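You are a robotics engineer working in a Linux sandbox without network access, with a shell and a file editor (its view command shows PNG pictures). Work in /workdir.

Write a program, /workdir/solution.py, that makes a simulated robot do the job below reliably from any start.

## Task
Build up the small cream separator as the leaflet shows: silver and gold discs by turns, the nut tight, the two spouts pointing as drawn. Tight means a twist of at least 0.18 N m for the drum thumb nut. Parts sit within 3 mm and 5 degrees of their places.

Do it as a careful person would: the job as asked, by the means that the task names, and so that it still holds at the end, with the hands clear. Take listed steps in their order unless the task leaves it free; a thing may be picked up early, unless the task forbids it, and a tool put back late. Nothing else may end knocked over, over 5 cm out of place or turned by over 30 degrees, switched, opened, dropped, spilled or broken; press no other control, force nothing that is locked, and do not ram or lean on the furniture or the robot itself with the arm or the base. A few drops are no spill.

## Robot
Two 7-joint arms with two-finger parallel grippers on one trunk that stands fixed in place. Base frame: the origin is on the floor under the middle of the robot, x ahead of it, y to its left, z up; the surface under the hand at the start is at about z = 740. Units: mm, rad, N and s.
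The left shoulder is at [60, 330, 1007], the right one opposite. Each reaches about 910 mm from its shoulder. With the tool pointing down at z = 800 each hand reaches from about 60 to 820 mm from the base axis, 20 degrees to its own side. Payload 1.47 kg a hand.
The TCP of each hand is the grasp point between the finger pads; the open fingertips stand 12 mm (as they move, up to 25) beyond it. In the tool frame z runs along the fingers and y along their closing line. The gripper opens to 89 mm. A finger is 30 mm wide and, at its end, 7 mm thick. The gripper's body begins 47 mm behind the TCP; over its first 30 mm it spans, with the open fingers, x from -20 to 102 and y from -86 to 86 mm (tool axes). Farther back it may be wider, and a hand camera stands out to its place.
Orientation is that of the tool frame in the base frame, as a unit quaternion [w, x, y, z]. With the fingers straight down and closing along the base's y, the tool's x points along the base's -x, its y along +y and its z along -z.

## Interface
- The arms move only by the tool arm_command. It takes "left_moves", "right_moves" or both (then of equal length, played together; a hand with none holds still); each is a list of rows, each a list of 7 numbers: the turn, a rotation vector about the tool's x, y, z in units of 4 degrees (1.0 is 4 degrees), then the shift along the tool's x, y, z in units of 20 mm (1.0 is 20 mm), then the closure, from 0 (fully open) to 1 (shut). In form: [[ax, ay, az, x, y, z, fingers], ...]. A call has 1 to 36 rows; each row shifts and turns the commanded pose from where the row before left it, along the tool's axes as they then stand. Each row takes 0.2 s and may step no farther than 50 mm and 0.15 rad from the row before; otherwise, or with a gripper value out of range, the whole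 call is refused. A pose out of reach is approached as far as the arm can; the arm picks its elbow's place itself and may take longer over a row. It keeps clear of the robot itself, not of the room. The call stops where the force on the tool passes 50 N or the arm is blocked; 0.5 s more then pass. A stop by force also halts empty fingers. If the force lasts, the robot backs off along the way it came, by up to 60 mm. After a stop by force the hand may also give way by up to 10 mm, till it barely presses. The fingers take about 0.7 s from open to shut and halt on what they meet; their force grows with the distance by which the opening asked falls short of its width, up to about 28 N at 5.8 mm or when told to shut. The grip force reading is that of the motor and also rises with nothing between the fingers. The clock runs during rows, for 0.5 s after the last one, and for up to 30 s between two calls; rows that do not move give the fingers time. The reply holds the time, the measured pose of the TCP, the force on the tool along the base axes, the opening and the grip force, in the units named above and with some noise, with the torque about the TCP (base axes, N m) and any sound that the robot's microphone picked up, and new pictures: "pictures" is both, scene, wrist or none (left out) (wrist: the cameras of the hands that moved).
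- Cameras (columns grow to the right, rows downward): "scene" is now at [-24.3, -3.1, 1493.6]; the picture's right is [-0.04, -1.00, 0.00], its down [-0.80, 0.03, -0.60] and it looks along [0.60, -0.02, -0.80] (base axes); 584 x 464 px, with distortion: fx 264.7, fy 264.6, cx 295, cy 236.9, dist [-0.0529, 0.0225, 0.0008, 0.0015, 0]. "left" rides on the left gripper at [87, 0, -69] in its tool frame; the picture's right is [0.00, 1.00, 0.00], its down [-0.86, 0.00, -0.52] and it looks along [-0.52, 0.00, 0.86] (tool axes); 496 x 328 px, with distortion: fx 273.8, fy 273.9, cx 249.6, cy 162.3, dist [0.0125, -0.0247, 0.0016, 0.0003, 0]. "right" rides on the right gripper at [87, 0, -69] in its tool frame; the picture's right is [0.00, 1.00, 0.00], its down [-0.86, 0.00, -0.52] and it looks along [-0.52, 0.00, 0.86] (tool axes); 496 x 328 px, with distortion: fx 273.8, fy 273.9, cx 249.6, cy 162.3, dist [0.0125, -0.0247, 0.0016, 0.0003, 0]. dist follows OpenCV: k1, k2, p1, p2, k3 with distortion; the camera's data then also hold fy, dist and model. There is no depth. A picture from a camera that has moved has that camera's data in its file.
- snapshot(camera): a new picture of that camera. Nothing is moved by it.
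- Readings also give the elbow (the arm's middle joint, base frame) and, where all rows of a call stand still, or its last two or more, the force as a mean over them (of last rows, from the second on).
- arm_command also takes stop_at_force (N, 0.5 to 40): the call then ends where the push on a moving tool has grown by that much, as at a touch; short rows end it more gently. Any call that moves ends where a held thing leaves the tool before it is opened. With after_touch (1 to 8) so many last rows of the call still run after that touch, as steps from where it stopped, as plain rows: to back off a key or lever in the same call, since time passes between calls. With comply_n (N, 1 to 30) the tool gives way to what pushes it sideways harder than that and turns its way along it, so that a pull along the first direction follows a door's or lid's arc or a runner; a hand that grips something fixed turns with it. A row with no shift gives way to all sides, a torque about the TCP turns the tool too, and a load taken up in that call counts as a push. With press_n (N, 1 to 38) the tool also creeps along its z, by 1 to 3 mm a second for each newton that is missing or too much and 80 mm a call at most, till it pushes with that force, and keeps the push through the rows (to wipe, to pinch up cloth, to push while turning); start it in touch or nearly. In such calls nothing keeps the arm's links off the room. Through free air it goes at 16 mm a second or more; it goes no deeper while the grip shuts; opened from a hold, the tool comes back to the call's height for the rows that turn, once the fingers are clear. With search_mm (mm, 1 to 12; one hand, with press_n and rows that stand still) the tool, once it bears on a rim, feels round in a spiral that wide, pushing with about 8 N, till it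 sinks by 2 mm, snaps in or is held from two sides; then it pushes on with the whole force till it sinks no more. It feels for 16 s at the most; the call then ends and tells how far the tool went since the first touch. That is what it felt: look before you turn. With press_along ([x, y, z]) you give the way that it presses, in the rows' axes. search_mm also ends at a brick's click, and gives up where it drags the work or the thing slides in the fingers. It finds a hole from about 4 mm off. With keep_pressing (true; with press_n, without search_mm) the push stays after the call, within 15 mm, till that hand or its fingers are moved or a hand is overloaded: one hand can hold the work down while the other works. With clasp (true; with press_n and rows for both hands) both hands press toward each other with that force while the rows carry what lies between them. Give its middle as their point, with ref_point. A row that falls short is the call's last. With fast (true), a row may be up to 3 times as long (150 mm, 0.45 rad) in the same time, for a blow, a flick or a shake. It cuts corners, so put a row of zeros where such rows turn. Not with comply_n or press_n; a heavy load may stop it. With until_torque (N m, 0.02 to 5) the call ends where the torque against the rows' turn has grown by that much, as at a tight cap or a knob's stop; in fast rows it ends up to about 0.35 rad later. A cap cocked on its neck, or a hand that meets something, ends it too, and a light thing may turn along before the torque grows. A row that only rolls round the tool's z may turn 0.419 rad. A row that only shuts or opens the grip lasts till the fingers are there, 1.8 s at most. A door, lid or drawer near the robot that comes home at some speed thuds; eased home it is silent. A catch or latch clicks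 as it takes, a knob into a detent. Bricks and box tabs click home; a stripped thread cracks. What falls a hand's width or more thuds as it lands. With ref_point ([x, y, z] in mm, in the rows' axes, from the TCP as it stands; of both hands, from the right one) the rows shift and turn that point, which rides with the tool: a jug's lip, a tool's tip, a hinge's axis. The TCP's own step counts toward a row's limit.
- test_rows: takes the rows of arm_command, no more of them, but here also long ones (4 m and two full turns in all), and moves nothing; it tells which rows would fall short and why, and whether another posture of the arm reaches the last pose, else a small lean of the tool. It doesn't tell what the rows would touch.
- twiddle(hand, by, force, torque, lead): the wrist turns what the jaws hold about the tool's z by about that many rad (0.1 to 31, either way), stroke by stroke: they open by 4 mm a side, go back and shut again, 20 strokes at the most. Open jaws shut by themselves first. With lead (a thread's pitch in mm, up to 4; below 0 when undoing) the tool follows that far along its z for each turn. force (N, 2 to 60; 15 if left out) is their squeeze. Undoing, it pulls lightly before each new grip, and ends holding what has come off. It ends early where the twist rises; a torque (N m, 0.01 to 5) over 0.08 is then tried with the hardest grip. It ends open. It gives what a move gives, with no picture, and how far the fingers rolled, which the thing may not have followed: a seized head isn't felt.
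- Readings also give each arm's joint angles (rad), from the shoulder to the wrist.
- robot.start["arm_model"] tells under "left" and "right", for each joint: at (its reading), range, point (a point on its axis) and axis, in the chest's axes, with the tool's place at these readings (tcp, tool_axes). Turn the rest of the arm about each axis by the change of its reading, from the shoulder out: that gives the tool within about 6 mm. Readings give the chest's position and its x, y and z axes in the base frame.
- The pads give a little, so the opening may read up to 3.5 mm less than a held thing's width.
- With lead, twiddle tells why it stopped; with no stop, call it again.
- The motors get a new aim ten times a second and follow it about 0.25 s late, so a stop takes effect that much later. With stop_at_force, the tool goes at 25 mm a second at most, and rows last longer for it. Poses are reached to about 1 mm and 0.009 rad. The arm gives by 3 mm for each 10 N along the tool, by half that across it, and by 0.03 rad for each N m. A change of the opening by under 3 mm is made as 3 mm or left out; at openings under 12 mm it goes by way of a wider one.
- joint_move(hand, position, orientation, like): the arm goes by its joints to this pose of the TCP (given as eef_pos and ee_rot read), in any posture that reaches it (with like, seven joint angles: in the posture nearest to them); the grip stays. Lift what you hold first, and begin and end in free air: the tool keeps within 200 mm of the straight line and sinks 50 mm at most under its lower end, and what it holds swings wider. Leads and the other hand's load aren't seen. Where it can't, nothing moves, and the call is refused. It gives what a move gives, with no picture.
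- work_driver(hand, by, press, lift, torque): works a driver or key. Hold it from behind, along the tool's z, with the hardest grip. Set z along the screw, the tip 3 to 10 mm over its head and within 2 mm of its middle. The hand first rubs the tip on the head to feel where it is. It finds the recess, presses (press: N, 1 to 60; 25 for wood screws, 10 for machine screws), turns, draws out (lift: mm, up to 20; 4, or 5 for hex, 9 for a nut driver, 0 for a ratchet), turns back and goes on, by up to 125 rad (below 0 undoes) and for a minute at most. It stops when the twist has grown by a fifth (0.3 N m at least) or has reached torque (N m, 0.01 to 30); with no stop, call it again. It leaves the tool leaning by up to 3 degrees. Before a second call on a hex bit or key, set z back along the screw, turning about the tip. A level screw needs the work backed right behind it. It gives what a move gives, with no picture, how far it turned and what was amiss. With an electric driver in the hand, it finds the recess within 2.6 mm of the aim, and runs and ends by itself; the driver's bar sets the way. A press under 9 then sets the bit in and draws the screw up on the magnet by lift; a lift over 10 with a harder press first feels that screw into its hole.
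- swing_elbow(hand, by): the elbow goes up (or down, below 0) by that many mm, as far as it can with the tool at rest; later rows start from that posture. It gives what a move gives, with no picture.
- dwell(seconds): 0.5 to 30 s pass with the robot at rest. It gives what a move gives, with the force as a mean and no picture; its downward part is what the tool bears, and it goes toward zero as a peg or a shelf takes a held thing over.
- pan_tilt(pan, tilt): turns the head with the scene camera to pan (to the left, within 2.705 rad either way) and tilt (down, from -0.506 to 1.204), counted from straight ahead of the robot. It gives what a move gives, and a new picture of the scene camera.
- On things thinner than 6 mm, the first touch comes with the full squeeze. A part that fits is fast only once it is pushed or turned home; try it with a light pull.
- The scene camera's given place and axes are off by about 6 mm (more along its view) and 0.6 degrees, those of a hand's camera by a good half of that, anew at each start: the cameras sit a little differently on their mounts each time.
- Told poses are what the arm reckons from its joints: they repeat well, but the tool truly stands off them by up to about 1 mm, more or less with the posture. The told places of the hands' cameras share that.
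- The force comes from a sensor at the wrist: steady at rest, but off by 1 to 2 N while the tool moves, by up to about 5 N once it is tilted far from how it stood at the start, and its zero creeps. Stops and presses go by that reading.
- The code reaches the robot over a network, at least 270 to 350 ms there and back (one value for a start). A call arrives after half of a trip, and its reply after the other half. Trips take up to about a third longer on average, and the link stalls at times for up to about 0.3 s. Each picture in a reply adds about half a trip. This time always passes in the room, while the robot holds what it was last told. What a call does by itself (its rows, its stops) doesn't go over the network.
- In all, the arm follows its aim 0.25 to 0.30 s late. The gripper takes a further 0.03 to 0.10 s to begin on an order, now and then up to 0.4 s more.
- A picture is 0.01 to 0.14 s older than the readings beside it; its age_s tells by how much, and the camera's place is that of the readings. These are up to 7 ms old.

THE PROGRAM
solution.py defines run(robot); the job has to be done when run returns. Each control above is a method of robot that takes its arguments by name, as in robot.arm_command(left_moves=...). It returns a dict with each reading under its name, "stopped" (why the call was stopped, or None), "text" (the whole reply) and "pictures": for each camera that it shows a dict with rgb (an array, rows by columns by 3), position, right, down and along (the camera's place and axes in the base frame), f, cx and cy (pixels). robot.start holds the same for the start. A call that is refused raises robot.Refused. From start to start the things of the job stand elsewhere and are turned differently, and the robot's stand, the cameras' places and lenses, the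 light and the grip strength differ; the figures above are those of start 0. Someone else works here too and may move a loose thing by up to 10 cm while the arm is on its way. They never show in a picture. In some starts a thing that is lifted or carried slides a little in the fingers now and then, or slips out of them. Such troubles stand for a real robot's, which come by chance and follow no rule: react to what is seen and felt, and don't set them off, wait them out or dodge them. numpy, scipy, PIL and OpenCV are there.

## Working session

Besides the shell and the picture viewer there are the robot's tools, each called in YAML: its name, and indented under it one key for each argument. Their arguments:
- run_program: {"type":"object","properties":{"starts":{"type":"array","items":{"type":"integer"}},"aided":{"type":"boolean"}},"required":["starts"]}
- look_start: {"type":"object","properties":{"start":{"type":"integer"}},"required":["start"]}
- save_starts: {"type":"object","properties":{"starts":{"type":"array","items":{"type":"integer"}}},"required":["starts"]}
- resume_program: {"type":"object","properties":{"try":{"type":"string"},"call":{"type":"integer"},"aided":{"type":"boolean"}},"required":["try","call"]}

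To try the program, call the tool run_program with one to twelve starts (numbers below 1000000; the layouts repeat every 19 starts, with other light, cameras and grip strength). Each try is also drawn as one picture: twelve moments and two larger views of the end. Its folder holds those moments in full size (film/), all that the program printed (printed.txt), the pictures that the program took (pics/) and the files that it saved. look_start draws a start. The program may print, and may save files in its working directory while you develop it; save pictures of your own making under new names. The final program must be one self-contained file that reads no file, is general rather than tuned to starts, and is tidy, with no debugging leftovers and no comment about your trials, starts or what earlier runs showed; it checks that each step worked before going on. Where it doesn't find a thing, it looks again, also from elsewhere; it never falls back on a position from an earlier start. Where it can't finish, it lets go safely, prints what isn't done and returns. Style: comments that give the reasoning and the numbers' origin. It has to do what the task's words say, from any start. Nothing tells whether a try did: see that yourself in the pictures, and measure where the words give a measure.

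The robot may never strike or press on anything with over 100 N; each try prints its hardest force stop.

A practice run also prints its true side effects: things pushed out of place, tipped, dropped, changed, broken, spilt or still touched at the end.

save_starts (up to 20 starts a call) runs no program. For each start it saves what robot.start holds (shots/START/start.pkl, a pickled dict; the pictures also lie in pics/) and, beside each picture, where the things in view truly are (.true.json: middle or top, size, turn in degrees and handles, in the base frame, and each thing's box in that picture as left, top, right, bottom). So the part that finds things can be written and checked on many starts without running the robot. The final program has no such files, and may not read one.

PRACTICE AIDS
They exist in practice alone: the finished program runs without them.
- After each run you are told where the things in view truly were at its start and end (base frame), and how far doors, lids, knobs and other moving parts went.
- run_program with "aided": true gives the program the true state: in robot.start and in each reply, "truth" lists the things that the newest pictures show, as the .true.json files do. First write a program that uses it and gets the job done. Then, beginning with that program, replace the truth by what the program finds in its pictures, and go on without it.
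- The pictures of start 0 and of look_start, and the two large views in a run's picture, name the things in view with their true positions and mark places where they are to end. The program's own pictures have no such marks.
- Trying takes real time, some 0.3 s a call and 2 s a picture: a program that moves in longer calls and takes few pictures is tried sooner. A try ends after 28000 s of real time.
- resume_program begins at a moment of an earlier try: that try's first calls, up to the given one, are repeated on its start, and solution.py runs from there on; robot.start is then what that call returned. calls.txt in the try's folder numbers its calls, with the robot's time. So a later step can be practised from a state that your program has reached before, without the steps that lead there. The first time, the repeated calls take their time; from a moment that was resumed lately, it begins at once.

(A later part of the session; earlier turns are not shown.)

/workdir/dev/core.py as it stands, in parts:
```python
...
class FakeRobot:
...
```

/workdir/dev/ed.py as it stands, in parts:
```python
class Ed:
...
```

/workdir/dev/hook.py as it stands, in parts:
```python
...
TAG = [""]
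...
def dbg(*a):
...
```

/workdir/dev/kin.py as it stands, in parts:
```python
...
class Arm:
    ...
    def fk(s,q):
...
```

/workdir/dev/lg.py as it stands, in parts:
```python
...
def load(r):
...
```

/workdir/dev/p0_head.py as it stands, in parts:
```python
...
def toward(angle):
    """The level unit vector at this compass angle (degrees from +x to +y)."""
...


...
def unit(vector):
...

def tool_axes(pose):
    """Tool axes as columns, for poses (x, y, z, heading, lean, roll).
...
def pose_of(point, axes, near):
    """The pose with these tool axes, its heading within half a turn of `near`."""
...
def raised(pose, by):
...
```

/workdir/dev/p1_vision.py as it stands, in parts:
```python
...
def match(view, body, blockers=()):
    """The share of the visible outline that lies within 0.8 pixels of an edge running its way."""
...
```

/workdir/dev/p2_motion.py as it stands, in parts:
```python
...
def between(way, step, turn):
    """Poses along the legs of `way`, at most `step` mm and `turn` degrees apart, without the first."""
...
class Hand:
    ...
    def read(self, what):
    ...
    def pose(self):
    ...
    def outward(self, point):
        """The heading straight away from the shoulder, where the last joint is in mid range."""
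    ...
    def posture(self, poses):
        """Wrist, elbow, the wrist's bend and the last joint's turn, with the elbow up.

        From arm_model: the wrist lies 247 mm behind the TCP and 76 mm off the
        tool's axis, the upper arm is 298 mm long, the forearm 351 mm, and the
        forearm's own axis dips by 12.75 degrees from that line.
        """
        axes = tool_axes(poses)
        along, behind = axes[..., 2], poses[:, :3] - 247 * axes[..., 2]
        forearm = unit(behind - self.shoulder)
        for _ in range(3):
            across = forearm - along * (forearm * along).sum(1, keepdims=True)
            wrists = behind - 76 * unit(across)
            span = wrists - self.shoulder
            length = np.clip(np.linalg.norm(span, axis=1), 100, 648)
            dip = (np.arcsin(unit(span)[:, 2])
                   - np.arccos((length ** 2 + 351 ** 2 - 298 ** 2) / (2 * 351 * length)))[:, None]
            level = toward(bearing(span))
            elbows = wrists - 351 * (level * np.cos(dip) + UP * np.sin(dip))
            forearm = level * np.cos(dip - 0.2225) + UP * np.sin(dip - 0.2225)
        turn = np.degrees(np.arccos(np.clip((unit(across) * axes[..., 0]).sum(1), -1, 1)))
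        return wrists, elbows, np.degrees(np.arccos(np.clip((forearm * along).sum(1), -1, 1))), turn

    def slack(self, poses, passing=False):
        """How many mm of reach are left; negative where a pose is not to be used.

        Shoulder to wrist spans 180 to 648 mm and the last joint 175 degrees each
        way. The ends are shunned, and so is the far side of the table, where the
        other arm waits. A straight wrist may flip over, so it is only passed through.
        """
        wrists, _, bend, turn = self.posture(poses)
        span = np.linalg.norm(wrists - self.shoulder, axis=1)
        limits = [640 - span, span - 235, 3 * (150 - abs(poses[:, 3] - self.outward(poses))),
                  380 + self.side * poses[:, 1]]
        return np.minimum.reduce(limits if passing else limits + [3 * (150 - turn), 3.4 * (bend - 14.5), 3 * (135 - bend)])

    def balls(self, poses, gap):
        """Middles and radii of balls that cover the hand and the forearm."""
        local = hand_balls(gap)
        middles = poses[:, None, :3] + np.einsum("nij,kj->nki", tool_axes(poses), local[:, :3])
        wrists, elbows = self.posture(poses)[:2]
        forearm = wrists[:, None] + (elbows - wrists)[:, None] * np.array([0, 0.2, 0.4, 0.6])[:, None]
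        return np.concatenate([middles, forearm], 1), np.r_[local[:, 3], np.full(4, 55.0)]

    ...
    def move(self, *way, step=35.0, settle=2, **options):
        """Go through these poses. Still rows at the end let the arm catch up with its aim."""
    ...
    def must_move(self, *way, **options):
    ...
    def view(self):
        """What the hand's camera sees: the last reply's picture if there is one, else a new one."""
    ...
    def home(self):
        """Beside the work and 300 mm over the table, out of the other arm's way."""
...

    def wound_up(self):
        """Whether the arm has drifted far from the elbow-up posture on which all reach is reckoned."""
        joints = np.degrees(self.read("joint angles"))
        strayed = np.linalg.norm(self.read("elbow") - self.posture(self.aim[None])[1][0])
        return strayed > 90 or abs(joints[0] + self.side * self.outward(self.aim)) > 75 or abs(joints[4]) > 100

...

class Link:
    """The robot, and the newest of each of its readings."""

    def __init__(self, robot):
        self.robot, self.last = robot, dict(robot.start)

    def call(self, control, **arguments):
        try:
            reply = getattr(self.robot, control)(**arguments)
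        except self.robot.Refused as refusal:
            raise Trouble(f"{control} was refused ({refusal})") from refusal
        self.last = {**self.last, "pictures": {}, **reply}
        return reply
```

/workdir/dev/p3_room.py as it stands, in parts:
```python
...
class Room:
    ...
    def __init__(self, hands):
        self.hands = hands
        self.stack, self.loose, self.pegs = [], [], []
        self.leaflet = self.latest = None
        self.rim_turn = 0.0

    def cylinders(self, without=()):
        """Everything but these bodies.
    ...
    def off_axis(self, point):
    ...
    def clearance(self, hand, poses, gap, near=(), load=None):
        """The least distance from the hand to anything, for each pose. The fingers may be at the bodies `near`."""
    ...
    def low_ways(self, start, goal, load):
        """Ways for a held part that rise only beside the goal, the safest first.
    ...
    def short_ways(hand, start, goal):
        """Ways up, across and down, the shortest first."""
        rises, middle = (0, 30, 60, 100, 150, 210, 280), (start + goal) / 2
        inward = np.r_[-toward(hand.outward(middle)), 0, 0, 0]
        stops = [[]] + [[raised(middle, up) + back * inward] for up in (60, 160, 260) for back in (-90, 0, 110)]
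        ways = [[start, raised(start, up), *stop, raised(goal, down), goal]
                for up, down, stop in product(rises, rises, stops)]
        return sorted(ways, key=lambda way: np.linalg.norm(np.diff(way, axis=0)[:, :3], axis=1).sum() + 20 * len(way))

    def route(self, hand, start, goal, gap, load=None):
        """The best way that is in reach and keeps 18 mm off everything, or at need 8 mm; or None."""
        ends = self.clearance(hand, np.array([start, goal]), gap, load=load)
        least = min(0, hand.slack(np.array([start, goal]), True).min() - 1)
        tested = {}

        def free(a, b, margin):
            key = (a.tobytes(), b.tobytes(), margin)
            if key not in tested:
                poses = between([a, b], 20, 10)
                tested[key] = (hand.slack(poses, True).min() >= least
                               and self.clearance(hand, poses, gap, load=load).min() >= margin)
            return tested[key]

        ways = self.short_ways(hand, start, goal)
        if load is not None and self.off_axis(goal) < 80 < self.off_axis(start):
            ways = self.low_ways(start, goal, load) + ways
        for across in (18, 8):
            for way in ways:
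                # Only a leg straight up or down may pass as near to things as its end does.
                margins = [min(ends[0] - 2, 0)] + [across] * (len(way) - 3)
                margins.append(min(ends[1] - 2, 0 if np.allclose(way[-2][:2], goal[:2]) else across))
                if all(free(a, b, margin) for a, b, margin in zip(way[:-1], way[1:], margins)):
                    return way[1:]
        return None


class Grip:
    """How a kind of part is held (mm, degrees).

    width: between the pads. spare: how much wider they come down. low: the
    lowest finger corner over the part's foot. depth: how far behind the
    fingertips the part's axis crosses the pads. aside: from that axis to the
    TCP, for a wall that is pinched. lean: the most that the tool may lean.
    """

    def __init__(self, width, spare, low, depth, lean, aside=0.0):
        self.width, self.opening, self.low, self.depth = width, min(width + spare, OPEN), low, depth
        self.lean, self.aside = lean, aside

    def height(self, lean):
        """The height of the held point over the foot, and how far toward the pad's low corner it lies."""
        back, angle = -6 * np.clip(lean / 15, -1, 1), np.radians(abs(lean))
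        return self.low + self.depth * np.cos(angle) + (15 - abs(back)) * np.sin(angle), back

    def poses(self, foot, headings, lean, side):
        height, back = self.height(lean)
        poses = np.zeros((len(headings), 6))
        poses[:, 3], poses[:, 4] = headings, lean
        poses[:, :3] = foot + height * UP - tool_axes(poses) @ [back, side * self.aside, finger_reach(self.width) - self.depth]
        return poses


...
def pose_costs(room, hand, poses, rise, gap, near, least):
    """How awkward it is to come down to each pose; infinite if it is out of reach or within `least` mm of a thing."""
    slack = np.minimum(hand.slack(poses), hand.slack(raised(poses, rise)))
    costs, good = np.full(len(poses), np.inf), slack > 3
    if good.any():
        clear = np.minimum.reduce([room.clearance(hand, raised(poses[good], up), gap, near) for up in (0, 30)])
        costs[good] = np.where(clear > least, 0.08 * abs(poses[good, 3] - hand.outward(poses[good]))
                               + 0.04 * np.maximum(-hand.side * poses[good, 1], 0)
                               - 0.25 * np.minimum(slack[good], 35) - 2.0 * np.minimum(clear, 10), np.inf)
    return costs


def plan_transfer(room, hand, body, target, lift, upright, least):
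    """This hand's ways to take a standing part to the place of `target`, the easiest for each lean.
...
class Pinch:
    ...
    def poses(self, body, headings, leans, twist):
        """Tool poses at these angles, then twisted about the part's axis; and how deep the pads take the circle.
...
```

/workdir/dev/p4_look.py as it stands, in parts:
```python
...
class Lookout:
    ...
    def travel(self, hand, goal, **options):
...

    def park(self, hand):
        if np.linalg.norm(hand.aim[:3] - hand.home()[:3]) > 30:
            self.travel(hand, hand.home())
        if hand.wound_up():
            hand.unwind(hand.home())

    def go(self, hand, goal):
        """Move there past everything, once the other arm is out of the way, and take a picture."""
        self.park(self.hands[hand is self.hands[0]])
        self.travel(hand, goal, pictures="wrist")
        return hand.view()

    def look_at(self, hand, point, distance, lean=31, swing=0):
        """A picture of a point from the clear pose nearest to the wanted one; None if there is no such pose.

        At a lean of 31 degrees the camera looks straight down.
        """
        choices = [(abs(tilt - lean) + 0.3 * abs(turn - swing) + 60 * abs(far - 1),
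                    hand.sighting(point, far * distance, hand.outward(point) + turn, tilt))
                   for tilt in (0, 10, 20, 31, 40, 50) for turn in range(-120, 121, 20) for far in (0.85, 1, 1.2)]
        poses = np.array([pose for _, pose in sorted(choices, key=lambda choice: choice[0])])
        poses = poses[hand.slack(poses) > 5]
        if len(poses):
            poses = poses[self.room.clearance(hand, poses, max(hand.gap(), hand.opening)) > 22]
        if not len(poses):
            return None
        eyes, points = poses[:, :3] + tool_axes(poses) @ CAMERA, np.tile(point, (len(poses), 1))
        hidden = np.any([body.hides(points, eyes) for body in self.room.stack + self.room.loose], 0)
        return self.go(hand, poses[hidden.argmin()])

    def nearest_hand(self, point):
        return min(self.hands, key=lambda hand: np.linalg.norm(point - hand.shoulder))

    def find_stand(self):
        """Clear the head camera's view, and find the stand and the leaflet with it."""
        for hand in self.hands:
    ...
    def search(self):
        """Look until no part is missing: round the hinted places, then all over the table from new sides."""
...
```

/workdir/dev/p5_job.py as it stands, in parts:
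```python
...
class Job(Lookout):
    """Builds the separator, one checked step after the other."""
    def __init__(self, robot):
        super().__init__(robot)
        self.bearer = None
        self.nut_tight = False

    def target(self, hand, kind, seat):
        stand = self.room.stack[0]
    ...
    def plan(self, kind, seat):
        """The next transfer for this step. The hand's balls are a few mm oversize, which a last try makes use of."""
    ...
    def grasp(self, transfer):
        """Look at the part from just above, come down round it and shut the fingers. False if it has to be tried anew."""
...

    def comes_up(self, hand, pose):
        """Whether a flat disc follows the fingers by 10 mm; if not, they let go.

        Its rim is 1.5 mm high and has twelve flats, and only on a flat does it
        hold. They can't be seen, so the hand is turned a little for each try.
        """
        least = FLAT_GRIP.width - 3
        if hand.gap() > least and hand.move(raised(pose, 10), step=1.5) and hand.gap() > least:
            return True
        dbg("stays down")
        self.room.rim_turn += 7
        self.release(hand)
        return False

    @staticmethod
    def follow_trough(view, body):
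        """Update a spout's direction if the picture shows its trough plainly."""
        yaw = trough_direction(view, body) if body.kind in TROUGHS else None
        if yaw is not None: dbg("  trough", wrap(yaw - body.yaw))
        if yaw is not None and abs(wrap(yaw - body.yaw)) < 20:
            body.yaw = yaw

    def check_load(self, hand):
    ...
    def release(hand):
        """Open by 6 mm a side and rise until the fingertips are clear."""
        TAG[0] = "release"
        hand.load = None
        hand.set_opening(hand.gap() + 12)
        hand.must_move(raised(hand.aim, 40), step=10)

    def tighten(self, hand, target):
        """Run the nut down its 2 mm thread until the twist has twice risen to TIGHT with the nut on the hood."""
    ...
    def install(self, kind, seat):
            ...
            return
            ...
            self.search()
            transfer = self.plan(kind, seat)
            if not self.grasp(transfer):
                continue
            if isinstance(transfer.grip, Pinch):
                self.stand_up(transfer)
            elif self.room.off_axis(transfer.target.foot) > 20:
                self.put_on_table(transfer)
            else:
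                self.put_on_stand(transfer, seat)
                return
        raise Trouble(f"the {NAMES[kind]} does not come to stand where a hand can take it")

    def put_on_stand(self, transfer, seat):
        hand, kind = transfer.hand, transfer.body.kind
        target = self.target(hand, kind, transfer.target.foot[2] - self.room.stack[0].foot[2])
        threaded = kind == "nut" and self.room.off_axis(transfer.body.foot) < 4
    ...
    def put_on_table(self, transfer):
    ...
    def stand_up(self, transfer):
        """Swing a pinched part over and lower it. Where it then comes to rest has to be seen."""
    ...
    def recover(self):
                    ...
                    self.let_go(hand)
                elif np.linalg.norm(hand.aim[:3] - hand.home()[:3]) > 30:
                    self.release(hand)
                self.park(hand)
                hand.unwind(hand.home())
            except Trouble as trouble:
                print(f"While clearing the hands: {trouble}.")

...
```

```bash
cd /workdir/dev; cat > bd2.py <<'E'
from core import *
from kin import Arm
R=pickle.load(open('/workdir/tmp/poses.pkl','rb'))
job=Job(FakeRobot(0)); H={h.name:h for h in job.hands}
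st=pickle.load(open('/workdir/shots/0/start.pkl','rb')); A={h:Arm(st,h) for h in H}
out=[]
for d,n,tag,h,p,ax,q,el,why in R:
    hand=H[h]; pose=pose_of(p,ax,hand.outward(p))[None]
    m,r=hand.balls(pose,60); m=m[0]
    o=H['left' if h=='right' else 'right'].shoulder
    ds=(np.linalg.norm(m-o,axis=1)-r).min()
    dt=(np.hypot(m[:,0],np.maximum(abs(m[:,1])-150,0))-r)[:-3].min()
    w,e,bend,turn=hand.posture(pose)
    P=A[h].fk(q)[2]
    out.append((ds,dt,why,d,n,tag,h,np.round(pose[0]),np.round(bend[0]),np.round(np.degrees(q[5])),np.round(np.linalg.norm(w[0]-P[4])),np.round(np.degrees(q[4])),np.round(turn[0]),np.round(np.linalg.norm(e[0]-el))))
print('shoulder'); seen=set()
for o in sorted(out,key=lambda o:o[0]):
    if (o[3],tuple(o[7][:2]//30)) not in seen and len(seen)<14: seen.add((o[3],tuple(o[7][:2]//30))); print(round(o[0]),round(o[1]),*o[2:])
print('trunk'); seen=set()
for o in sorted(out,key=lambda o:o[1]):
    if (o[3],tuple(o[7][:2]//30)) not in seen and len(seen)<14: seen.add((o[3],tuple(o[7][:2]//30))); print(round(o[0]),round(o[1]),*o[2:])
print('flipped'); seen=set()
for o in out:
    if o[9]<8 and (o[3],o[6]) not in seen: seen.add((o[3],o[6])); print(round(o[0]),round(o[1]),*o[2:])
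b=np.array([(o[8],o[9],o[10],o[13]) for o in out if o[9]>0]); print(np.percentile(b[:,1]-b[:,0],[0,1,10,50,90,99]),np.percentile(b[:,2:],[50,90,99,100],axis=0))
E
python3 bd2.py
```

```text
shoulder
123 85 1 026_start20 302 look left [ 337. -108.  886.   18.   58.    0.] 71.0 89.0 9.0 -78.0 132.0 94.0
128 87 1 026_start24 227 measure left [ 193. -161.  938. -164.   -0.   -0.] 60.0 60.0 1.0 0.0 90.0 1.0
130 192 0 012_start11 96 down right [261. 352. 779.  63.   8.  -0.] 50.0 54.0 18.0 -32.0 12.0 59.0
135 194 0 014_start30 86 down right [261. 352. 779.  74.   8.  -0.] 49.0 59.0 28.0 -47.0 0.0 91.0
135 196 0 026_start30 135 down right [262. 353. 778.  74.   8.   0.] 50.0 67.0 32.0 63.0 0.0 120.0
154 67 0 026_start24 226 measure left [ 182. -141.  938. -190.    0.   -0.] 59.0 59.0 1.0 -0.0 114.0 1.0
167 184 0 012_start11 107 look right [276. 266. 844.  70.   8.   0.] 45.0 49.0 23.0 -28.0 0.0 78.0
168 199 0 026_start30 119 look right [276. 264. 842.  70.   0.  -0.] 58.0 67.0 28.0 40.0 0.0 111.0
169 200 0 014_start30 72 down right [277. 265. 832.  70.  -0.   0.] 58.0 67.0 28.0 40.0 0.0 110.0
192 212 0 012_start13 85 look right [310. 279. 845.  58.   8.   0.] 48.0 56.0 30.0 40.0 11.0 109.0
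207 235 0 011_start1 99 down right [337. 293. 776.  46.   8.  -0.] 45.0 56.0 29.0 -49.0 23.0 103.0
213 257 0 014_start20 86 down right [335. 291. 777.  66.  -0.   0.] 59.0 66.0 23.0 -38.0 0.0 79.0
214 259 0 026_start20 240 down right [336. 291. 778.  66.  -0.   0.] 59.0 62.0 14.0 -23.0 0.0 46.0
219 205 0 014_start30 43 look right [292. 178. 842.  65.   0.  -0.] 50.0 56.0 28.0 -34.0 0.0 110.0
trunk
363 13 0 026_start30 307 measure right [124. -98. 970. 161.  -0.  -0.] 73.0 76.0 20.0 14.0 87.0 90.0
236 21 0 026_start30 309 measure right [126.  30. 968. 151.  -0.  -0.] 63.0 67.0 23.0 20.0 71.0 102.0
154 67 0 026_start24 226 measure left [ 182. -141.  938. -190.    0.   -0.] 59.0 59.0 1.0 -0.0 114.0 1.0
132 85 0 026_start20 304 release left [ 337. -107.  927.   17.   58.    0.] 73.0 89.0 9.0 -74.0 128.0 81.0
128 86 0 026_start24 228 release left [ 193. -162.  938. -165.   -0.   -0.] 60.0 60.0 1.0 0.0 90.0 1.0
277 91 0 026_start24 306 measure left [ 207.  -16.  954. -179.    0.    0.] 60.0 61.0 4.0 -3.0 113.0 17.0
460 117 0 026_start30 308 measure right [ 209. -165.  970.  -59.    0.    0.] 76.0 98.0 60.0 39.0 107.0 308.0
407 119 0 026_start24 293 measure right [ 212. -157.  957.  134.   -0.   -0.] 73.0 74.0 12.0 9.0 85.0 58.0
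469 122 0 026_start24 222 measure left [ 208.  219.  986. -133.    0.   -0.] 85.0 86.0 11.0 -7.0 96.0 57.0
347 123 0 026_start30 310 measure right [215. -42. 968. -49.   0.   0.] 65.0 87.0 55.0 46.0 111.0 278.0
408 124 0 026_start24 283 measure right [ 234. -126.  945.  159.   -0.   -0.] 65.0 66.0 8.0 7.0 109.0 38.0
316 134 0 012_start11 29 marks right [268.  26. 881.  60.  20.   0.] 19.0 24.0 34.0 36.0 0.0 80.0
315 135 0 011_start11 77 marks right [268.  27. 884.  60.  20.   0.] 20.0 24.0 32.0 34.0 0.0 72.0
316 136 0 011_start11 67 marks right [271.  27. 882.  59.  20.   0.] 19.0 23.0 31.0 33.0 0.0 69.0
flipped
403 254 0 010_start1 20 cal left [466. -65. 915. -44.  40.   0.] 5.0 -5.0 25.0 -22.0 1.0 8.0
571 350 0 010_start3 8 cal right [ 605. -118.  913.   21.   40.   -0.] 4.0 2.0 67.0 -62.0 0.0 55.0
572 255 0 010_start6 8 cal right [ 499. -170.  949.   20.   40.    0.] 1.0 4.0 52.0 -53.0 1.0 50.0
417 302 0 010_start6 20 cal left [ 514. -114.  913.  -44.   40.    0.] 1.0 4.0 55.0 -51.0 2.0 54.0
477 383 0 010_start7 20 cal left [563. -69. 913. -39.  40.   0.] 6.0 4.0 9.0 -46.0 43.0 31.0
572 353 0 010_start9 8 cal right [ 608. -119.  914.   21.   40.   -0.] 4.0 2.0 67.0 -62.0 0.0 54.0
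403 255 0 011_start1 20 cal left [466. -65. 914. -44.  40.  -0.] 5.0 -5.0 20.0 -19.0 0.0 9.0
396 201 0 011_start11 20 cal left [412. -11. 948. -44.  40.   0.] 1.0 -1.0 7.0 6.0 0.0 6.0
559 254 0 011_start4 8 cal right [ 505. -163.  950.   21.   40.   -0.] 1.0 4.0 61.0 -51.0 7.0 46.0
421 307 0 011_start4 20 cal left [ 517. -113.  914.  -44.   40.    0.] 1.0 4.0 51.0 -51.0 2.0 54.0
578 282 0 011_start6 8 cal right [ 499. -171.  949.   20.   40.    0.] 5.0 4.0 17.0 -52.0 26.0 52.0
416 305 0 011_start6 20 cal left [ 514. -119.  912.  -45.   40.    0.] 1.0 5.0 55.0 -55.0 0.0 61.0
574 354 0 011_start9 8 cal right [ 608. -118.  915.   21.   40.   -0.] 3.0 2.0 62.0 -59.0 0.0 53.0
403 254 0 012_start10 21 cal left [464. -63. 913. -45.  40.   0.] 5.0 -5.0 21.0 -19.0 0.0 9.0
394 191 0 012_start11 21 cal left [411. -14. 948. -45.  40.   0.] 2.0 -0.0 7.0 8.0 12.0 6.0
543 254 0 012_start12 8 cal right [ 498. -123.  950.   25.   40.    0.] 0.0 3.0 48.0 -46.0 0.0 40.0
442 300 0 012_start12 21 cal left [518. -71. 912. -41.  40.  -0.] 3.0 -1.0 37.0 -35.0 1.0 27.0
405 257 0 012_start13 21 cal left [468. -65. 912. -44.  40.  -0.] 5.0 -5.0 22.0 -19.0 0.0 10.0
590 344 0 012_start14 8 cal right [ 599. -164.  913.   17.   40.   -0.] 5.0 1.0 68.0 -63.0 0.0 47.0
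572 352 0 012_start3 8 cal right [ 606. -118.  913.   21.   40.    0.] 4.0 3.0 65.0 -63.0 0.0 58.0
476 353 0 012_start7 21 cal left [561. -70. 913. -38.  40.  -0.] 2.0 4.0 26.0 -45.0 17.0 42.0
479 356 0 012_start8 21 cal left [564. -65. 915. -38.  40.  -0.] 2.0 4.0 24.0 -45.0 19.0 40.0
464 285 0 013_start17 21 cal left [510. -18. 913. -38.  40.   0.] 5.0 -5.0 17.0 -16.0 0.0 7.0
576 265 0 013_start4 8 cal right [ 505. -162.  949.   21.   40.   -0.] 1.0 4.0 44.0 -51.0 5.0 49.0
399 291 0 013_start4 21 cal left [ 516. -113.  914.  -44.   40.    0.] 2.0 5.0 76.0 -52.0 18.0 64.0
467 338 0 013_start8 21 cal left [563. -66. 914. -39.  40.   0.] 0.0 3.0 46.0 -45.0 0.0 46.0
404 254 0 014_start20 21 cal left [466. -62. 914. -44.  40.  -0.] 5.0 -5.0 22.0 -20.0 0.0 9.0
571 350 0 014_start22 8 cal right [ 605. -116.  914.   22.   40.   -0.] 4.0 2.0 63.0 -59.0 0.0 51.0
579 308 0 014_start23 8 cal right [ 502. -169.  950.   20.   40.    0.] 10.0 4.0 20.0 -51.0 54.0 54.0
406 296 0 014_start23 21 cal left [ 517. -113.  912.  -44.   40.    0.] 2.0 5.0 68.0 -51.0 12.0 59.0
541 243 0 014_start25 8 cal right [ 500. -162.  950.   21.   40.   -0.] 4.0 4.0 76.0 -51.0 20.0 46.0
404 296 0 014_start25 21 cal left [ 515. -119.  913.  -45.   40.    0.] 1.0 6.0 70.0 -54.0 11.0 66.0
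457 333 0 014_start26 21 cal left [563. -67. 913. -39.  40.   0.] 1.0 4.0 56.0 -47.0 6.0 51.0
452 330 0 014_start27 21 cal left [564. -65. 913. -38.  40.   0.] 1.0 4.0 64.0 -47.0 11.0 54.0
572 348 0 014_start28 8 cal right [ 602. -121.  913.   21.   40.   -0.] 4.0 2.0 67.0 -63.0 1.0 56.0
405 257 0 014_start29 21 cal left [468. -65. 913. -44.  40.   0.] 6.0 -5.0 24.0 -21.0 0.0 8.0
393 203 0 014_start30 21 cal left [405. -10. 949. -45.  40.  -0.] 2.0 -0.0 18.0 8.0 7.0 4.0
568 325 0 026_start22 8 cal right [ 594. -120.  905.   21.   50.    0.] 24.0 -25.0 12.0 -13.0 5.0 19.0
262 190 2 026_start30 22 cal left [398. -60. 913.  12.  40.   0.] 50.0 -72.0 151.0 112.0 109.0 152.0
[-26.  -9.   0.   1.   9.  24.] [[ 13.  46.]
 [ 35. 134.]
 [ 62. 281.]
 [ 94. 381.]]
```

```bash
cd /workdir/dev; mkdir -p bak2; cp p[0-9]_*.py hook.py bak2/; cat > e5.py <<'E'
from ed import Ed
with Ed('p2_motion.py') as r:
    r('''        turn = np.degrees(np.arccos(np.clip((unit(across) * axes[..., 0]).sum(1), -1, 1)))
        return wrists, elbows, np.degrees(np.arccos(np.clip((forearm * along).sum(1), -1, 1))), turn
''','''        bend = np.arctan2((forearm * unit(across)).sum(1), (forearm * along).sum(1))
        turn = np.arccos(np.clip((unit(across) * axes[..., 0]).sum(1), -1, 1))
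        return wrists, elbows, np.degrees(bend), np.degrees(turn)
''')
    r.span('    def slack(self','    def balls(self','''    def slack(self, poses, bent=14.5):
        """How many mm of reach are left; negative where a pose is not to be used.

        Shoulder to wrist spans 180 to 648 mm and the last joint 175 degrees each
        way. The ends are shunned, and so are the trunk, the other shoulder and the
        far side of the table, where the other arm waits. A straight wrist may flip
        over, so it has to stay `bent` by some degrees; None lets it pass through.
        """
        wrists, _, bend, turn = self.posture(poses)
        span = np.linalg.norm(wrists - self.shoulder, axis=1)
        middles, radii = self.balls(poses, 60)
        trunk = np.hypot(middles[..., 0], np.maximum(abs(middles[..., 1]) - 150, 0)) - radii
        other = np.linalg.norm(middles - self.shoulder * [1, -1, 1], axis=2) - radii
        limits = [640 - span, span - 235, 3 * (150 - abs(poses[:, 3] - self.outward(poses))),
                  380 + self.side * poses[:, 1], trunk[:, :-3].min(1) - 80, other.min(1) - 130]
        if bent is not None:
            limits += [3 * (150 - turn), 3.4 * (bend - bent), 3 * (135 - bend)]
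        return np.minimum.reduce(limits)

''')
    r.span('    def wound_up(self','class Link','''    def at_home(self):
        return np.linalg.norm(self.aim[:3] - self.home()[:3]) < 30

    def wound_up(self, far=90):
        """Whether the arm has drifted far from the elbow-up posture on which all reach is reckoned."""
        joints = np.degrees(self.read("joint angles"))
        strayed = np.linalg.norm(self.read("elbow") - self.posture(self.aim[None])[1][0])
        swung = abs(joints[0] + self.side * self.outward(self.aim))
        return strayed > far or swung > 75 or abs(joints[4]) > 100 or joints[5] < 0

    def unwind(self):
        """Go home by the joints, into the posture with the elbow up and the last joint centred."""
        pose = self.home()
        angle = -self.side * np.radians(self.outward(pose))
        quaternion = np.roll(Rotation.from_matrix(tool_axes(pose)).as_quat(), 1)
        # The robot's search for a way may fail once and succeed the next time.
        self.link.call("joint_move", 4, hand=self.name, position=pose[:3].tolist(), orientation=quaternion.tolist(),
                       like=[angle, 0.0, 0.0, 2.0, 0.0, 1.2, 0.0])
        self.aim = self.pose()


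''')
    r('''    def call(self, control, **arguments):
        try:
            reply = getattr(self.robot, control)(**arguments)
        except self.robot.Refused as refusal:
            raise Trouble''','''    def call(self, control, tries=1, **arguments):
        try:
            reply = getattr(self.robot, control)(**arguments)
        except self.robot.Refused as refusal:
            if tries > 1:
                return self.call(control, tries - 1, **arguments)
            raise Trouble''')
with Ed('p3_room.py') as r:
    r('''        self.rim_turn = 0.0
''','''        self.rim_turn, self.failed = 0.0, []
''')
    r('''        stops = [[]] + [[raised(middle, up) + back * inward] for up in (60, 160, 260) for back in (-90, 0, 110)]
''','''        stops = [[]] + [[raised(middle, up) + back * inward] for up in (60, 160, 260) for back in (-90, 0, 110)]
        if hand.load is None:
            stops += [[raised(middle * [1, 1, 1, 1, 0, 0], up)] for up in (0, 100)]
''')
    r.span('    def route(self','class Grip','''    def route(self, hand, start, goal, gap, load=None):
        """The best way that is in reach and keeps 18 mm off everything, or at need 8 mm; or None."""
        ends, tested = np.array([start, goal]), {}
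        room = self.clearance(hand, ends, gap, load=load)
        least = {bent: min(0, hand.slack(ends, bent).min() - 1) for bent in (5, None)}

        def free(a, b, margin, bent):
            key = (a.tobytes(), b.tobytes(), margin, bent)
            if key not in tested:
                poses = between([a, b], 20, 10)
                tested[key] = (hand.slack(poses, bent).min() >= least[bent]
                               and self.clearance(hand, poses, gap, load=load).min() >= margin)
            return tested[key]

        ways = self.short_ways(hand, start, goal)
        if load is not None and self.off_axis(goal) < 80 < self.off_axis(start):
            ways = self.low_ways(start, goal, load) + ways
        for across, bent in ((18, 5), (18, None), (8, None)):
            for way in ways:
                # Only a leg straight up or down may pass as near to things as its end does.
                margins = [min(room[0] - 2, 0)] + [across] * (len(way) - 3)
                margins.append(min(room[1] - 2, 0 if np.allclose(way[-2][:2], goal[:2]) else across))
                if all(free(a, b, margin, bent) for a, b, margin in zip(way[:-1], way[1:], margins)):
                    return way[1:]
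        return None


''')
    r('''                               - 0.25 * np.minimum(slack[good], 35) - 2.0 * np.minimum(clear, 10), np.inf)
''','''                               - 0.25 * np.minimum(slack[good], 35) - 2.0 * np.minimum(clear, 10), np.inf)
    # Each failure makes poses like it dearer, so that the next try goes about it differently.
    for pose in room.failed:
        costs += 8 * (abs(poses - pose) < [40, 40, 40, 25, 12, 90]).all(1)
''')
with Ed('p4_look.py') as r:
    r.span('    def park(self','    def look_at(self','''    def park(self, hand):
        try:
            if not hand.at_home():
                self.travel(hand, hand.home())
        except Trouble:
            # Where rows fall short, the joints still find a way. It may dip by 50 mm, so the hand first rises.
            clear = self.room.cylinders()[:, 3].max() + 80
            for inward in (0, 80):
                if hand.aim[2] < clear:
                    hand.move(np.r_[(hand.aim[:3] - inward * toward(hand.outward(hand.aim)))[:2], clear + 20, hand.aim[3:]])
            if hand.aim[2] < clear or hand.load:
                raise
        if hand.wound_up() or not hand.at_home():
            hand.unwind()

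    def go(self, hand, goal):
        """Move there past everything, once the other arm is out of the way, and take a picture."""
        self.park(self.hands[hand is self.hands[0]])
        if hand.load is None and hand.wound_up(160):
            self.park(hand)
        self.travel(hand, goal, pictures="wrist")
        return hand.view()

''')
    r('''        """A picture of a point from the clear pose nearest to the wanted one; None if there is no such pose.
''','''        """A picture of a point from the clear pose nearest to the wanted one; None if the hand gets to no such pose.
''')
    r('poses = poses[hand.slack(poses) > 5]','poses = poses[hand.slack(poses) > 12]')
    r('''        return self.go(hand, poses[hidden.argmin()])
''','''        try:
            return self.go(hand, poses[hidden.argmin()])
        except Trouble as trouble:
            dbg("  no look:", trouble)
            self.park(hand)
            return None
''')
    r('hand.unwind(hand.home())\n        TAG','hand.unwind()\n        TAG')
with Ed('p5_job.py') as r:
    r('''        hand.must_move(raised(hand.aim, 40), step=10)

    def tighten''','''        hand.move(raised(hand.aim, 40), step=10)

    def tighten''')
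    r('elif np.linalg.norm(hand.aim[:3] - hand.home()[:3]) > 30:','elif not hand.at_home():')
    r('hand.unwind(hand.home())','hand.unwind()')
    r.span('    def comes_up(self','    @staticmethod\n    def follow_trough','''    def comes_up(self, hand, pose):
        """Whether a flat disc follows the fingers by 10 mm; if not, they let go.

        Its rim is 1.5 mm high and has twelve flats, which can't be seen. It holds
        only across them (54.1 mm), not across the corners (56 mm). Fingers that
        slide up the cone mostly turn it onto its flats; if not, they were at a corner.
        """
        gap = hand.gap()
        if 53 < gap < 54.6 and hand.move(raised(pose, 10), step=1.5) and hand.gap() > 53:
            return True
        self.slid_up = gap < 54.6 and not self.slid_up
        self.room.rim_turn += 0 if self.slid_up else 6 if 54.6 < gap < 55.35 else 15
        dbg("stays down", self.room.rim_turn)
        self.release(hand)
        return False

''')
    r('''        self.nut_tight = False

''','''        self.nut_tight = self.slid_up = False

''')
    r('''            transfer = self.plan(kind, seat)
            if not self.grasp(transfer):
                continue
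            if isinstance(transfer.grip, Pinch):
                self.stand_up(transfer)
            elif self.room.off_axis(transfer.target.foot) > 20:
                self.put_on_table(transfer)
            else:
                self.put_on_stand(transfer, seat)
                return
''','''            transfer = self.plan(kind, seat)
            try:
                if not self.grasp(transfer):
                    continue
                if isinstance(transfer.grip, Pinch):
                    self.stand_up(transfer)
                elif self.room.off_axis(transfer.target.foot) > 20:
                    self.put_on_table(transfer)
                else:
                    self.put_on_stand(transfer, seat)
                    return
            except Trouble:
                self.room.failed += [transfer.pick, transfer.place]
                raise
''')
E
python3 e5.py; (python3 dry.py 0 1 2 3 4 5 6 7 9 > ../tmp/d1.txt 2>&1 & python3 dry.py 10 11 12 13 14 15 16 17 18 > ../tmp/d2.txt 2>&1; wait); cat ../tmp/d1.txt ../tmp/d2.txt | sed -E 's/\/[0-9.]+//g'
```

```text
0 bas:l30 sil:l55 gol:l55 sil:l55 gol:l55 sil:l55 top:l55 hoo:r90 nut:l30 mil:r30 cre:r55 cha:r30 flo:r30 tan:l30 9s
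1 bas:r55 sil:l55 gol:l55 sil:r55 gol:r55 sil:r55 top:l55 hoo:r30 nut:r30 mil:r30 cre:r30 cha:r30 flo:r30 tan:l30 9s
2 bas:r30 sil:r55 gol:r90 sil:r90 gol:r90 sil:r90 top:r55 hoo:r30 nut:r30 mil:r30 cre:r55 cha:r130 flo:r30 tan:l30 10s
3 bas:r30 sil:r55 gol:r55 sil:r55 gol:l55 sil:r55 top:l55 hoo:r30 nut:r130 mil:r55 cre:r30 cha:r30 flo:r30 tan:l130 9s
4 bas:l30 sil:r55 gol:r55 sil:r55 gol:r55 sil:r55 top:r55 hoo:r130 nut:r30S>[640. -60.] nut:r90 mil:r55 cre:r55 cha:r55 flo:r30 tan:l30 11s
5 bas:r30 sil:r55 gol:r90 sil:r55 gol:r90 sil:r90 top:r55 hoo:r90 nut:r30S>[660. -20.] nut:r30 mil:r30 cre:r55 cha:r30 flo:r30 tan:l30 12s
6 bas:r30 sil:r55 gol:r55 sil:r55 gol:r55 sil:r55 top:r55 hoo:r130 nut:r130 mil:r30 cre:r30 cha:r30 flo:r30 tan:l30 10s
7 bas:r30 sil:r130 gol:l55 sil:l55 gol:l90 sil:l55 top:l55 hoo:r90 nut:r130 mil:r30 cre:r130 cha:r30 flo:r30 tan:r55 9s
9 bas:r30 sil:r130 gol:r130 sil:r130 gol:l55 sil:r55 top:l55 hoo:r90 nut:r90 mil:r30 cre:r30 cha:r30 flo:r30 tan:l130 10s
10 bas:r30 sil:l55 gol:l55 sil:l55 gol:l90 sil:l55 top:l55 hoo:r90 nut:r30S>[ 500. -220.] nut:r130 mil:r30 cre:r55 cha:r30 flo:r55 tan:l30 7s
11 bas:r130 sil:r90 gol:l55 sil:r55 gol:r55 sil:l55 top:l55 hoo:l30 nut:r130 mil:r55 cre:r55 cha:r30 flo:r30 tan:l30 9s
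12 bas:r30 sil:l55 gol:l55 sil:l55 gol:r55 sil:r55 top:l55 hoo:r30 nut:l30 mil:r30 cre:r130 cha:r55 flo:r30 tan:l30 10s
13 bas:r30 sil:l55 gol:l55 sil:l55 gol:r55 sil:r55 top:l55 hoo:r30 nut:r90 mil:r55 cre:r130 cha:r30 flo:r30 tan:l30 12s
14 bas:r30 sil:r55 gol:r130 sil:r55 gol:r55 sil:r130 top:r55 hoo:r90 nut:r30 mil:r55 cre:r130 cha:r30 flo:r130 tan:l30 10s
15 bas:l30 sil:l55 gol:l55 sil:l55 gol:l55 sil:l55 top:l55 hoo:l30 nut:r130 mil:r30 cre:r55 cha:r30 flo:r30 tan:l30 11s
16 bas:l30 sil:l55 gol:l55 sil:l55 gol:l55 sil:l55 top:l55 hoo:r30 nut:l30S>[720. 180.] nut:l30 mil:r30 cre:r30 cha:r30 flo:r30 tan:l30 10s
17 bas:r30 sil:l55 gol:l90 sil:l55 gol:l55 sil:l55 top:l55 hoo:r55 nut:r130 mil:r30 cre:r55 cha:r30 flo:r30 tan:l30 9s
18 bas:r30 sil:r55 gol:r130 sil:r130 gol:l55 sil:l55 top:l55 hoo:r90 nut:r130 mil:r30 cre:r30 cha:r30 flo:r30 tan:l30 10s
```

```bash
cd /workdir/runs; echo == 29; grep -vE "held|shut|gap|down|look |placed|check|TEXT" 026_start29/dbg.txt | sed -n '20,75p' | sed -E 's/ +/ /g' | cut -c1-190
```

```text
== 29
[28] marks 71.0 0.3
[28] ===== base right [379.15 -15.54 809.21 14.59 0. 0. ] [ 500.09 -100.68 904.47 33.59 0. 0. ] -54.24
[33] INJECT base 4
[34] TROUBLE the right hand stopped short (injected slip)
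[42] search ['base'] [392.6 -24.9 740. ] 0
[43] strays base [([389.0, -20.0, 757.0], 1.0), ([241.0, 40.0, 757.0], 0.37), ([403.0, -241.0, 757.0], 0.45), ([494.0, -96.0, 847.0], 0.23)]
[46] measure base [388.97 -20.69 779.02] tip 0.07 low 0.08 0.91
[47] marks base [-0.18 -0.1 -0.04] 0.98 0.95
[47] marks 78.0 0.25
[47] ===== base right [388.93 -20.68 809.21 23.25 0. 0. ] [ 500.09 -100.68 904.47 35.25 0. 0. ] -55.04
[60] ===== silver left [380.26 110.1 777.08 -34.47 0. 0. ] [ 500.09 -100.68 875.34 -44.38 0. 0. ] -53.27
[66] INJECT silver 9
[67] TROUBLE the left hand stopped short (injected slip)
[73] ===== gold left [468.22 104.79 777.08 -28.88 0. 0. ] [ 500.09 -100.68 875.34 -44.38 0. 0. ] -53.16
[86] ===== silver left [385.56 197.98 777.1 -22.07 0. 0. ] [ 500.09 -100.68 876.34 -44.38 0. 0. ] -53.03
[99] ===== gold left [390.81 285.95 777.08 -7.57 0. 0. ] [ 500.09 -100.68 881.14 -44.38 0. 0. ] -49.77
[112] ===== silver left [473.44 192.78 777.08 -18.35 0. 0. ] [ 500.09 -100.68 885.84 -44.38 0. 0. ] -52.53
[117] INJECT silver 4
[118] TROUBLE the left hand stopped short (injected slip)
[123] search ['silver'] [428.6 103.3 740. ] 0
[124] strays silver [([389.0, -53.0, 748.0], 0.99), ([430.0, 123.0, 748.0], 0.95), ([236.0, 108.0, 748.0], 0.79)]
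[126] measure silver [387.51 -60.35 748.8 ] tip 0.03 low 0.54 0.98
[126] ===== silver right [387.51 -60.35 763.09 30. 0. 0. ] [ 500.09 -100.68 893.84 27.54 0. 0. ] -49.24
[133] touch -4.21 -2.79 [-1.9 -1. 5.5]
[144] ===== top left [478.56 280.63 804.78 -6.72 0. 0. ] [ 500.09 -100.68 912.34 -44.38 0. 0. ] -52.72
[158] ===== hood right [ 378.91 -141.15 775.56 60.65 0. 0. ] [ 500.09 -100.68 878.79 27.54 0. 0. ] -54.44
[164] INJECT hood 7
[165] TROUBLE the right hand stopped short (injected slip)
[173] search ['hood'] [ 381.5 -140.1 740. ] 0
[174] strays hood [([380.0, -138.0, 757.0], 1.0), ([429.0, 114.0, 757.0], 0.53), ([144.0, -106.0, 757.0], 0.6), ([516.0, -100.0, 847.0], 0.17)]
[177] measure hood [ 381.61 -139.95 770.35] tip 0.22 low 0.48 1.0
[177] ===== hood right [ 381.7 -140.02 775.53 70.58 0. 0. ] [ 500.09 -100.68 878.79 27.54 0. 0. ] -53.44
[190] ===== nut right [ 567.61 -167.86 770.05 -32.3 -8. 0. ] [ 499.68 -219.84 770.04 -25.95 -8. 0. ] -33.54
[195] INJECT nut 12
[196] TROUBLE the right hand stopped short (injected slip)
[201] search ['nut'] [ 497.7 -219.2 740. ] 0
[202] strays nut [([640.0, -94.0, 746.0], 0.74), ([550.0, -280.0, 746.0], 0.75), ([555.0, -322.0, 746.0], 0.74)]
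[205] measure nut [ 551.79 -300.12 752.23] tip 107.82 low -2.23 0.77
[205] TROUBLE no hand can take the thumb nut
[210] search ['nut'] [ 557.91 -299.22 740. ] 0
[211] strays nut [([548.0, -281.0, 746.0], 0.81), ([552.0, -323.0, 746.0], 0.87), ([609.0, -93.0, 746.0], 0.73)]
[214] measure nut [ 551.52 -303.5 750.43] tip 102.26 low -3.75 0.67
[214] TROUBLE no hand can take the thumb nut
[219] search ['nut'] [ 557.82 -302.67 740. ] 0
[220] strays nut [([548.0, -281.0, 746.0], 0.8), ([551.0, -322.0, 746.0], 0.85), ([610.0, -92.0, 746.0], 0.72)]
[223] measure nut [ 555.57 -310.18 733.29] tip 90.22 low -19.84 0.67
[227] measure nut [ 548.71 -301.14 761.3 ] tip 105.86 low 6.92 0.7
[227] TROUBLE no hand can take the thumb nut
[232] search ['nut'] [ 554.9 -300.28 740. ] 0
[233] strays nut [([548.0, -280.0, 746.0], 0.78), ([551.0, -322.0, 746.0], 0.9), ([637.0, -91.0, 746.0], 0.79)]
[236] measure nut [ 549.17 -300.11 761.03] tip 76.0 low 6.75 0.7
[236] TROUBLE no hand can take the thumb nut
[241] search ['nut'] [ 542.95 -301.14 740. ] 0
[242] strays nut [([548.0, -280.0, 746.0], 0.93), ([552.0, -322.0, 746.0], 0.9), ([611.0, -93.0, 746.0], 0.76)]
[245] measure nut [ 553.97 -305.22 745.37] tip 73.74 low -9.02 0.75
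[248] measure nut [ 551.4 -307.69 753.13] tip 77.76 low -1.05 0.73
```

```bash
cd /workdir/runs; grep -E "check " 026_start29/dbg.txt | sed -E 's/ +/ /g' | head; cd ../dev; python3 tt.py 26:29 60 90 disc | cut -c1-250 | tail -8; python3 lg.py 26:29 59,72,85,98,202,211 0.8 3
```

```text
[40] check base [-0. 0. 1.57] tip 0.33 0.27 0.18
[41] check base [0. 0. 2.24] tip 0.12 0.28 0.19
[42] check base [-0. -0. 7.7] tip 0.09 0.23 0.18
[60] check base [-0.01 0.01 1.3 ] tip 0.44 0.94 0.94
[73] check silver [ 0. 0. -3.96] tip 0.52 0.65 0.94
[86] check gold [-0.01 -0.01 -7.32] tip 0.21 0.9 0.81
[99] check silver [ 0.01 0. -5.52] tip 1.19 0.87 0.94
[112] check gold [-0. -0. -5.48] tip 0.22 0.88 0.83
[144] check silver [ 0. -0.01 -3.19] tip 0.3 0.98 1.0
[158] check top [-0. -0. -4.] tip 0.17 0.87 0.84
78 lift cone disc [468.0, 105.0, 800.0] t1
79 hover cone disc [501.0, -100.0, 942.0] t1
80 place cone disc [501.0, -101.0, 929.0] t1
81 place cone disc [501.0, -101.0, 927.0] t1
82 place cone disc [501.0, -101.0, 884.0] t1
83 place cone disc [501.0, -101.0, 868.0] t1
84 release cone disc [501.0, -101.0, 854.0] t0
90 shut cone disc [385.0, 198.0, 771.0] t1
```

View /workdir/tmp/a.png

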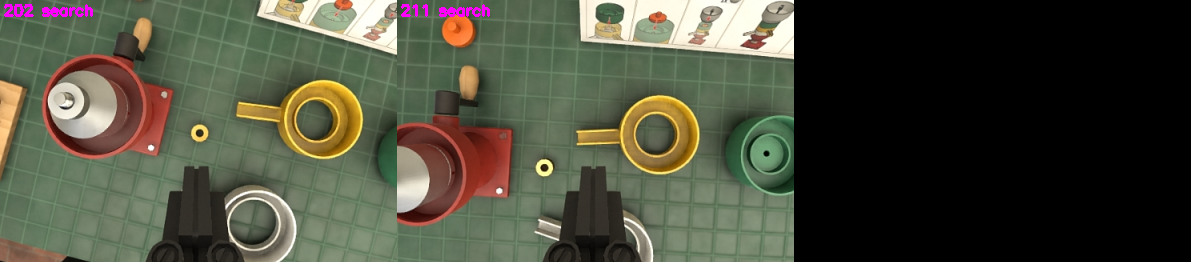

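```bash
cd /workdir/runs; cat > ../dev/ck.py <<'E'
import re,glob,numpy as np,sys
np.set_printoptions(precision=2,suppress=True,linewidth=200)
D={}
for pat in sys.argv[1:]:
  for f in sorted(glob.glob(f'/workdir/runs/{pat}*/dbg.txt')):
    L=open(f).read().split('\n'); k=0
    for i,l in enumerate(L):
        m=re.match(r'\[(\d+)\] check (\w+) \[(.*?)\] tip (\S+) (\S+) (\S+)',l)
        if not m: continue
        nxt=[x for x in L[i+1:] if re.search('=====|check |TROUBLE|search|marks',x)][:1]
        if nxt and ('TROUBLE' in nxt[0] or 'check ' in nxt[0] or ('search' in nxt[0] and m[2] in nxt[0]) or f'===== {m[2]}' in nxt[0]): continue
        k+=1
        D.setdefault((k,m[2]),[]).append([*map(float,m[3].split()),float(m[4]),float(m[5]),float(m[6])])
for k,v in sorted(D.items()):
    v=np.array(v); print(k,len(v),'dz',np.percentile(v[:,2],[0,10,50,90,100]),'merit',np.percentile(v[:,4],[0,10,50]),'col',v[:,5].min(),'tip',v[:,3].max(),'xy',np.hypot(v[:,0],v[:,1]).max().round(1))
E
python3 ../dev/ck.py 013 014
```

```text
(1, 'base') 17 dz [-0.89 -0.51  0.58  1.75  2.25] merit [0.75 0.86 0.91] col 0.92 tip 0.74 xy 0.0
(1, 'silver') 1 dz [0.9 0.9 0.9 0.9 0.9] merit [0.93 0.93 0.93] col 1.0 tip 0.26 xy 0.0
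(2, 'gold') 4 dz [-7.18 -7.07 -6.44 -5.93 -5.87] merit [0.82 0.84 0.91] col 0.81 tip 0.91 xy 0.0
(2, 'silver') 14 dz [-2.64 -0.94  0.47  1.93  2.41] merit [0.58 0.67 0.83] col 0.9 tip 1.8 xy 0.0
(3, 'gold') 14 dz [-10.14  -2.01  -0.12   1.64   2.87] merit [0.76 0.87 0.9 ] col 0.67 tip 1.15 xy 0.0
(3, 'hood') 2 dz [0.36 0.61 1.61 2.61 2.86] merit [0.89 0.89 0.89] col 1.0 tip 0.25 xy 0.0
(3, 'silver') 1 dz [-5.28 -5.28 -5.28 -5.28 -5.28] merit [0.9 0.9 0.9] col 0.9 tip 0.59 xy 0.0
(3, 'top') 1 dz [-7.77 -7.77 -7.77 -7.77 -7.77] merit [0.9 0.9 0.9] col 0.91 tip 0.32 xy 0.0
(4, 'nut') 1 dz [0.78 0.78 0.78 0.78 0.78] merit [0.94 0.94 0.94] col 1.0 tip 0.27 xy 0.0
(4, 'silver') 13 dz [-1.5  -0.88  0.78  2.48  2.75] merit [0.82 0.87 0.91] col 0.88 tip 1.15 xy 0.0
(4, 'top') 1 dz [-12.95 -12.95 -12.95 -12.95 -12.95] merit [0.64 0.64 0.64] col 0.77 tip 1.07 xy 0.0
(5, 'gold') 12 dz [-1.49 -1.29  1.68  3.    3.06] merit [0.59 0.71 0.88] col 0.8 tip 1.13 xy 0.0
(5, 'hood') 1 dz [1.57 1.57 1.57 1.57 1.57] merit [0.89 0.89 0.89] col 1.0 tip 0.16 xy 0.0
(5, 'milk') 1 dz [0.76 0.76 0.76 0.76 0.76] merit [0.97 0.97 0.97] col 1.0 tip 0.42 xy 0.8
(6, 'silver') 12 dz [-2.52 -0.14  1.48  3.47  3.52] merit [0.57 0.75 0.82] col 0.97 tip 1.81 xy 0.0
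(7, 'top') 12 dz [-2.47 -0.43  1.44  2.79  3.39] merit [0.65 0.7  0.84] col 0.83 tip 0.79 xy 0.0
(8, 'hood') 10 dz [0.73 0.87 1.55 2.72 2.98] merit [0.79 0.81 0.88] col 0.98 tip 1.05 xy 0.0
(9, 'nut') 10 dz [-0.66 -0.62  0.31  1.08  1.18] merit [0.77 0.81 0.91] col 0.98 tip 1.36 xy 0.0
(10, 'milk') 10 dz [-0.55 -0.11  0.35  1.06  1.07] merit [0.89 0.91 0.94] col 1.0 tip 0.36 xy 2.1
(11, 'cream') 10 dz [-0.01  0.08  0.48  0.83  0.96] merit [0.92 0.93 0.98] col 1.0 tip 0.33 xy 2.2
(12, 'chamber') 10 dz [-0.07  0.25  0.49  0.8   0.9 ] merit [0.92 0.92 0.96] col 0.94 tip 0.24 xy 1.6
(13, 'float') 10 dz [-2.48 -2.44 -0.6   2.43  3.26] merit [0.59 0.6  0.89] col 0.94 tip 1.31 xy 0.6
(14, 'tank') 9 dz [-0.35 -0.02  0.2   0.84  0.88] merit [0.78 0.84 0.9 ] col 1.0 tip 0.52 xy 1.7
```

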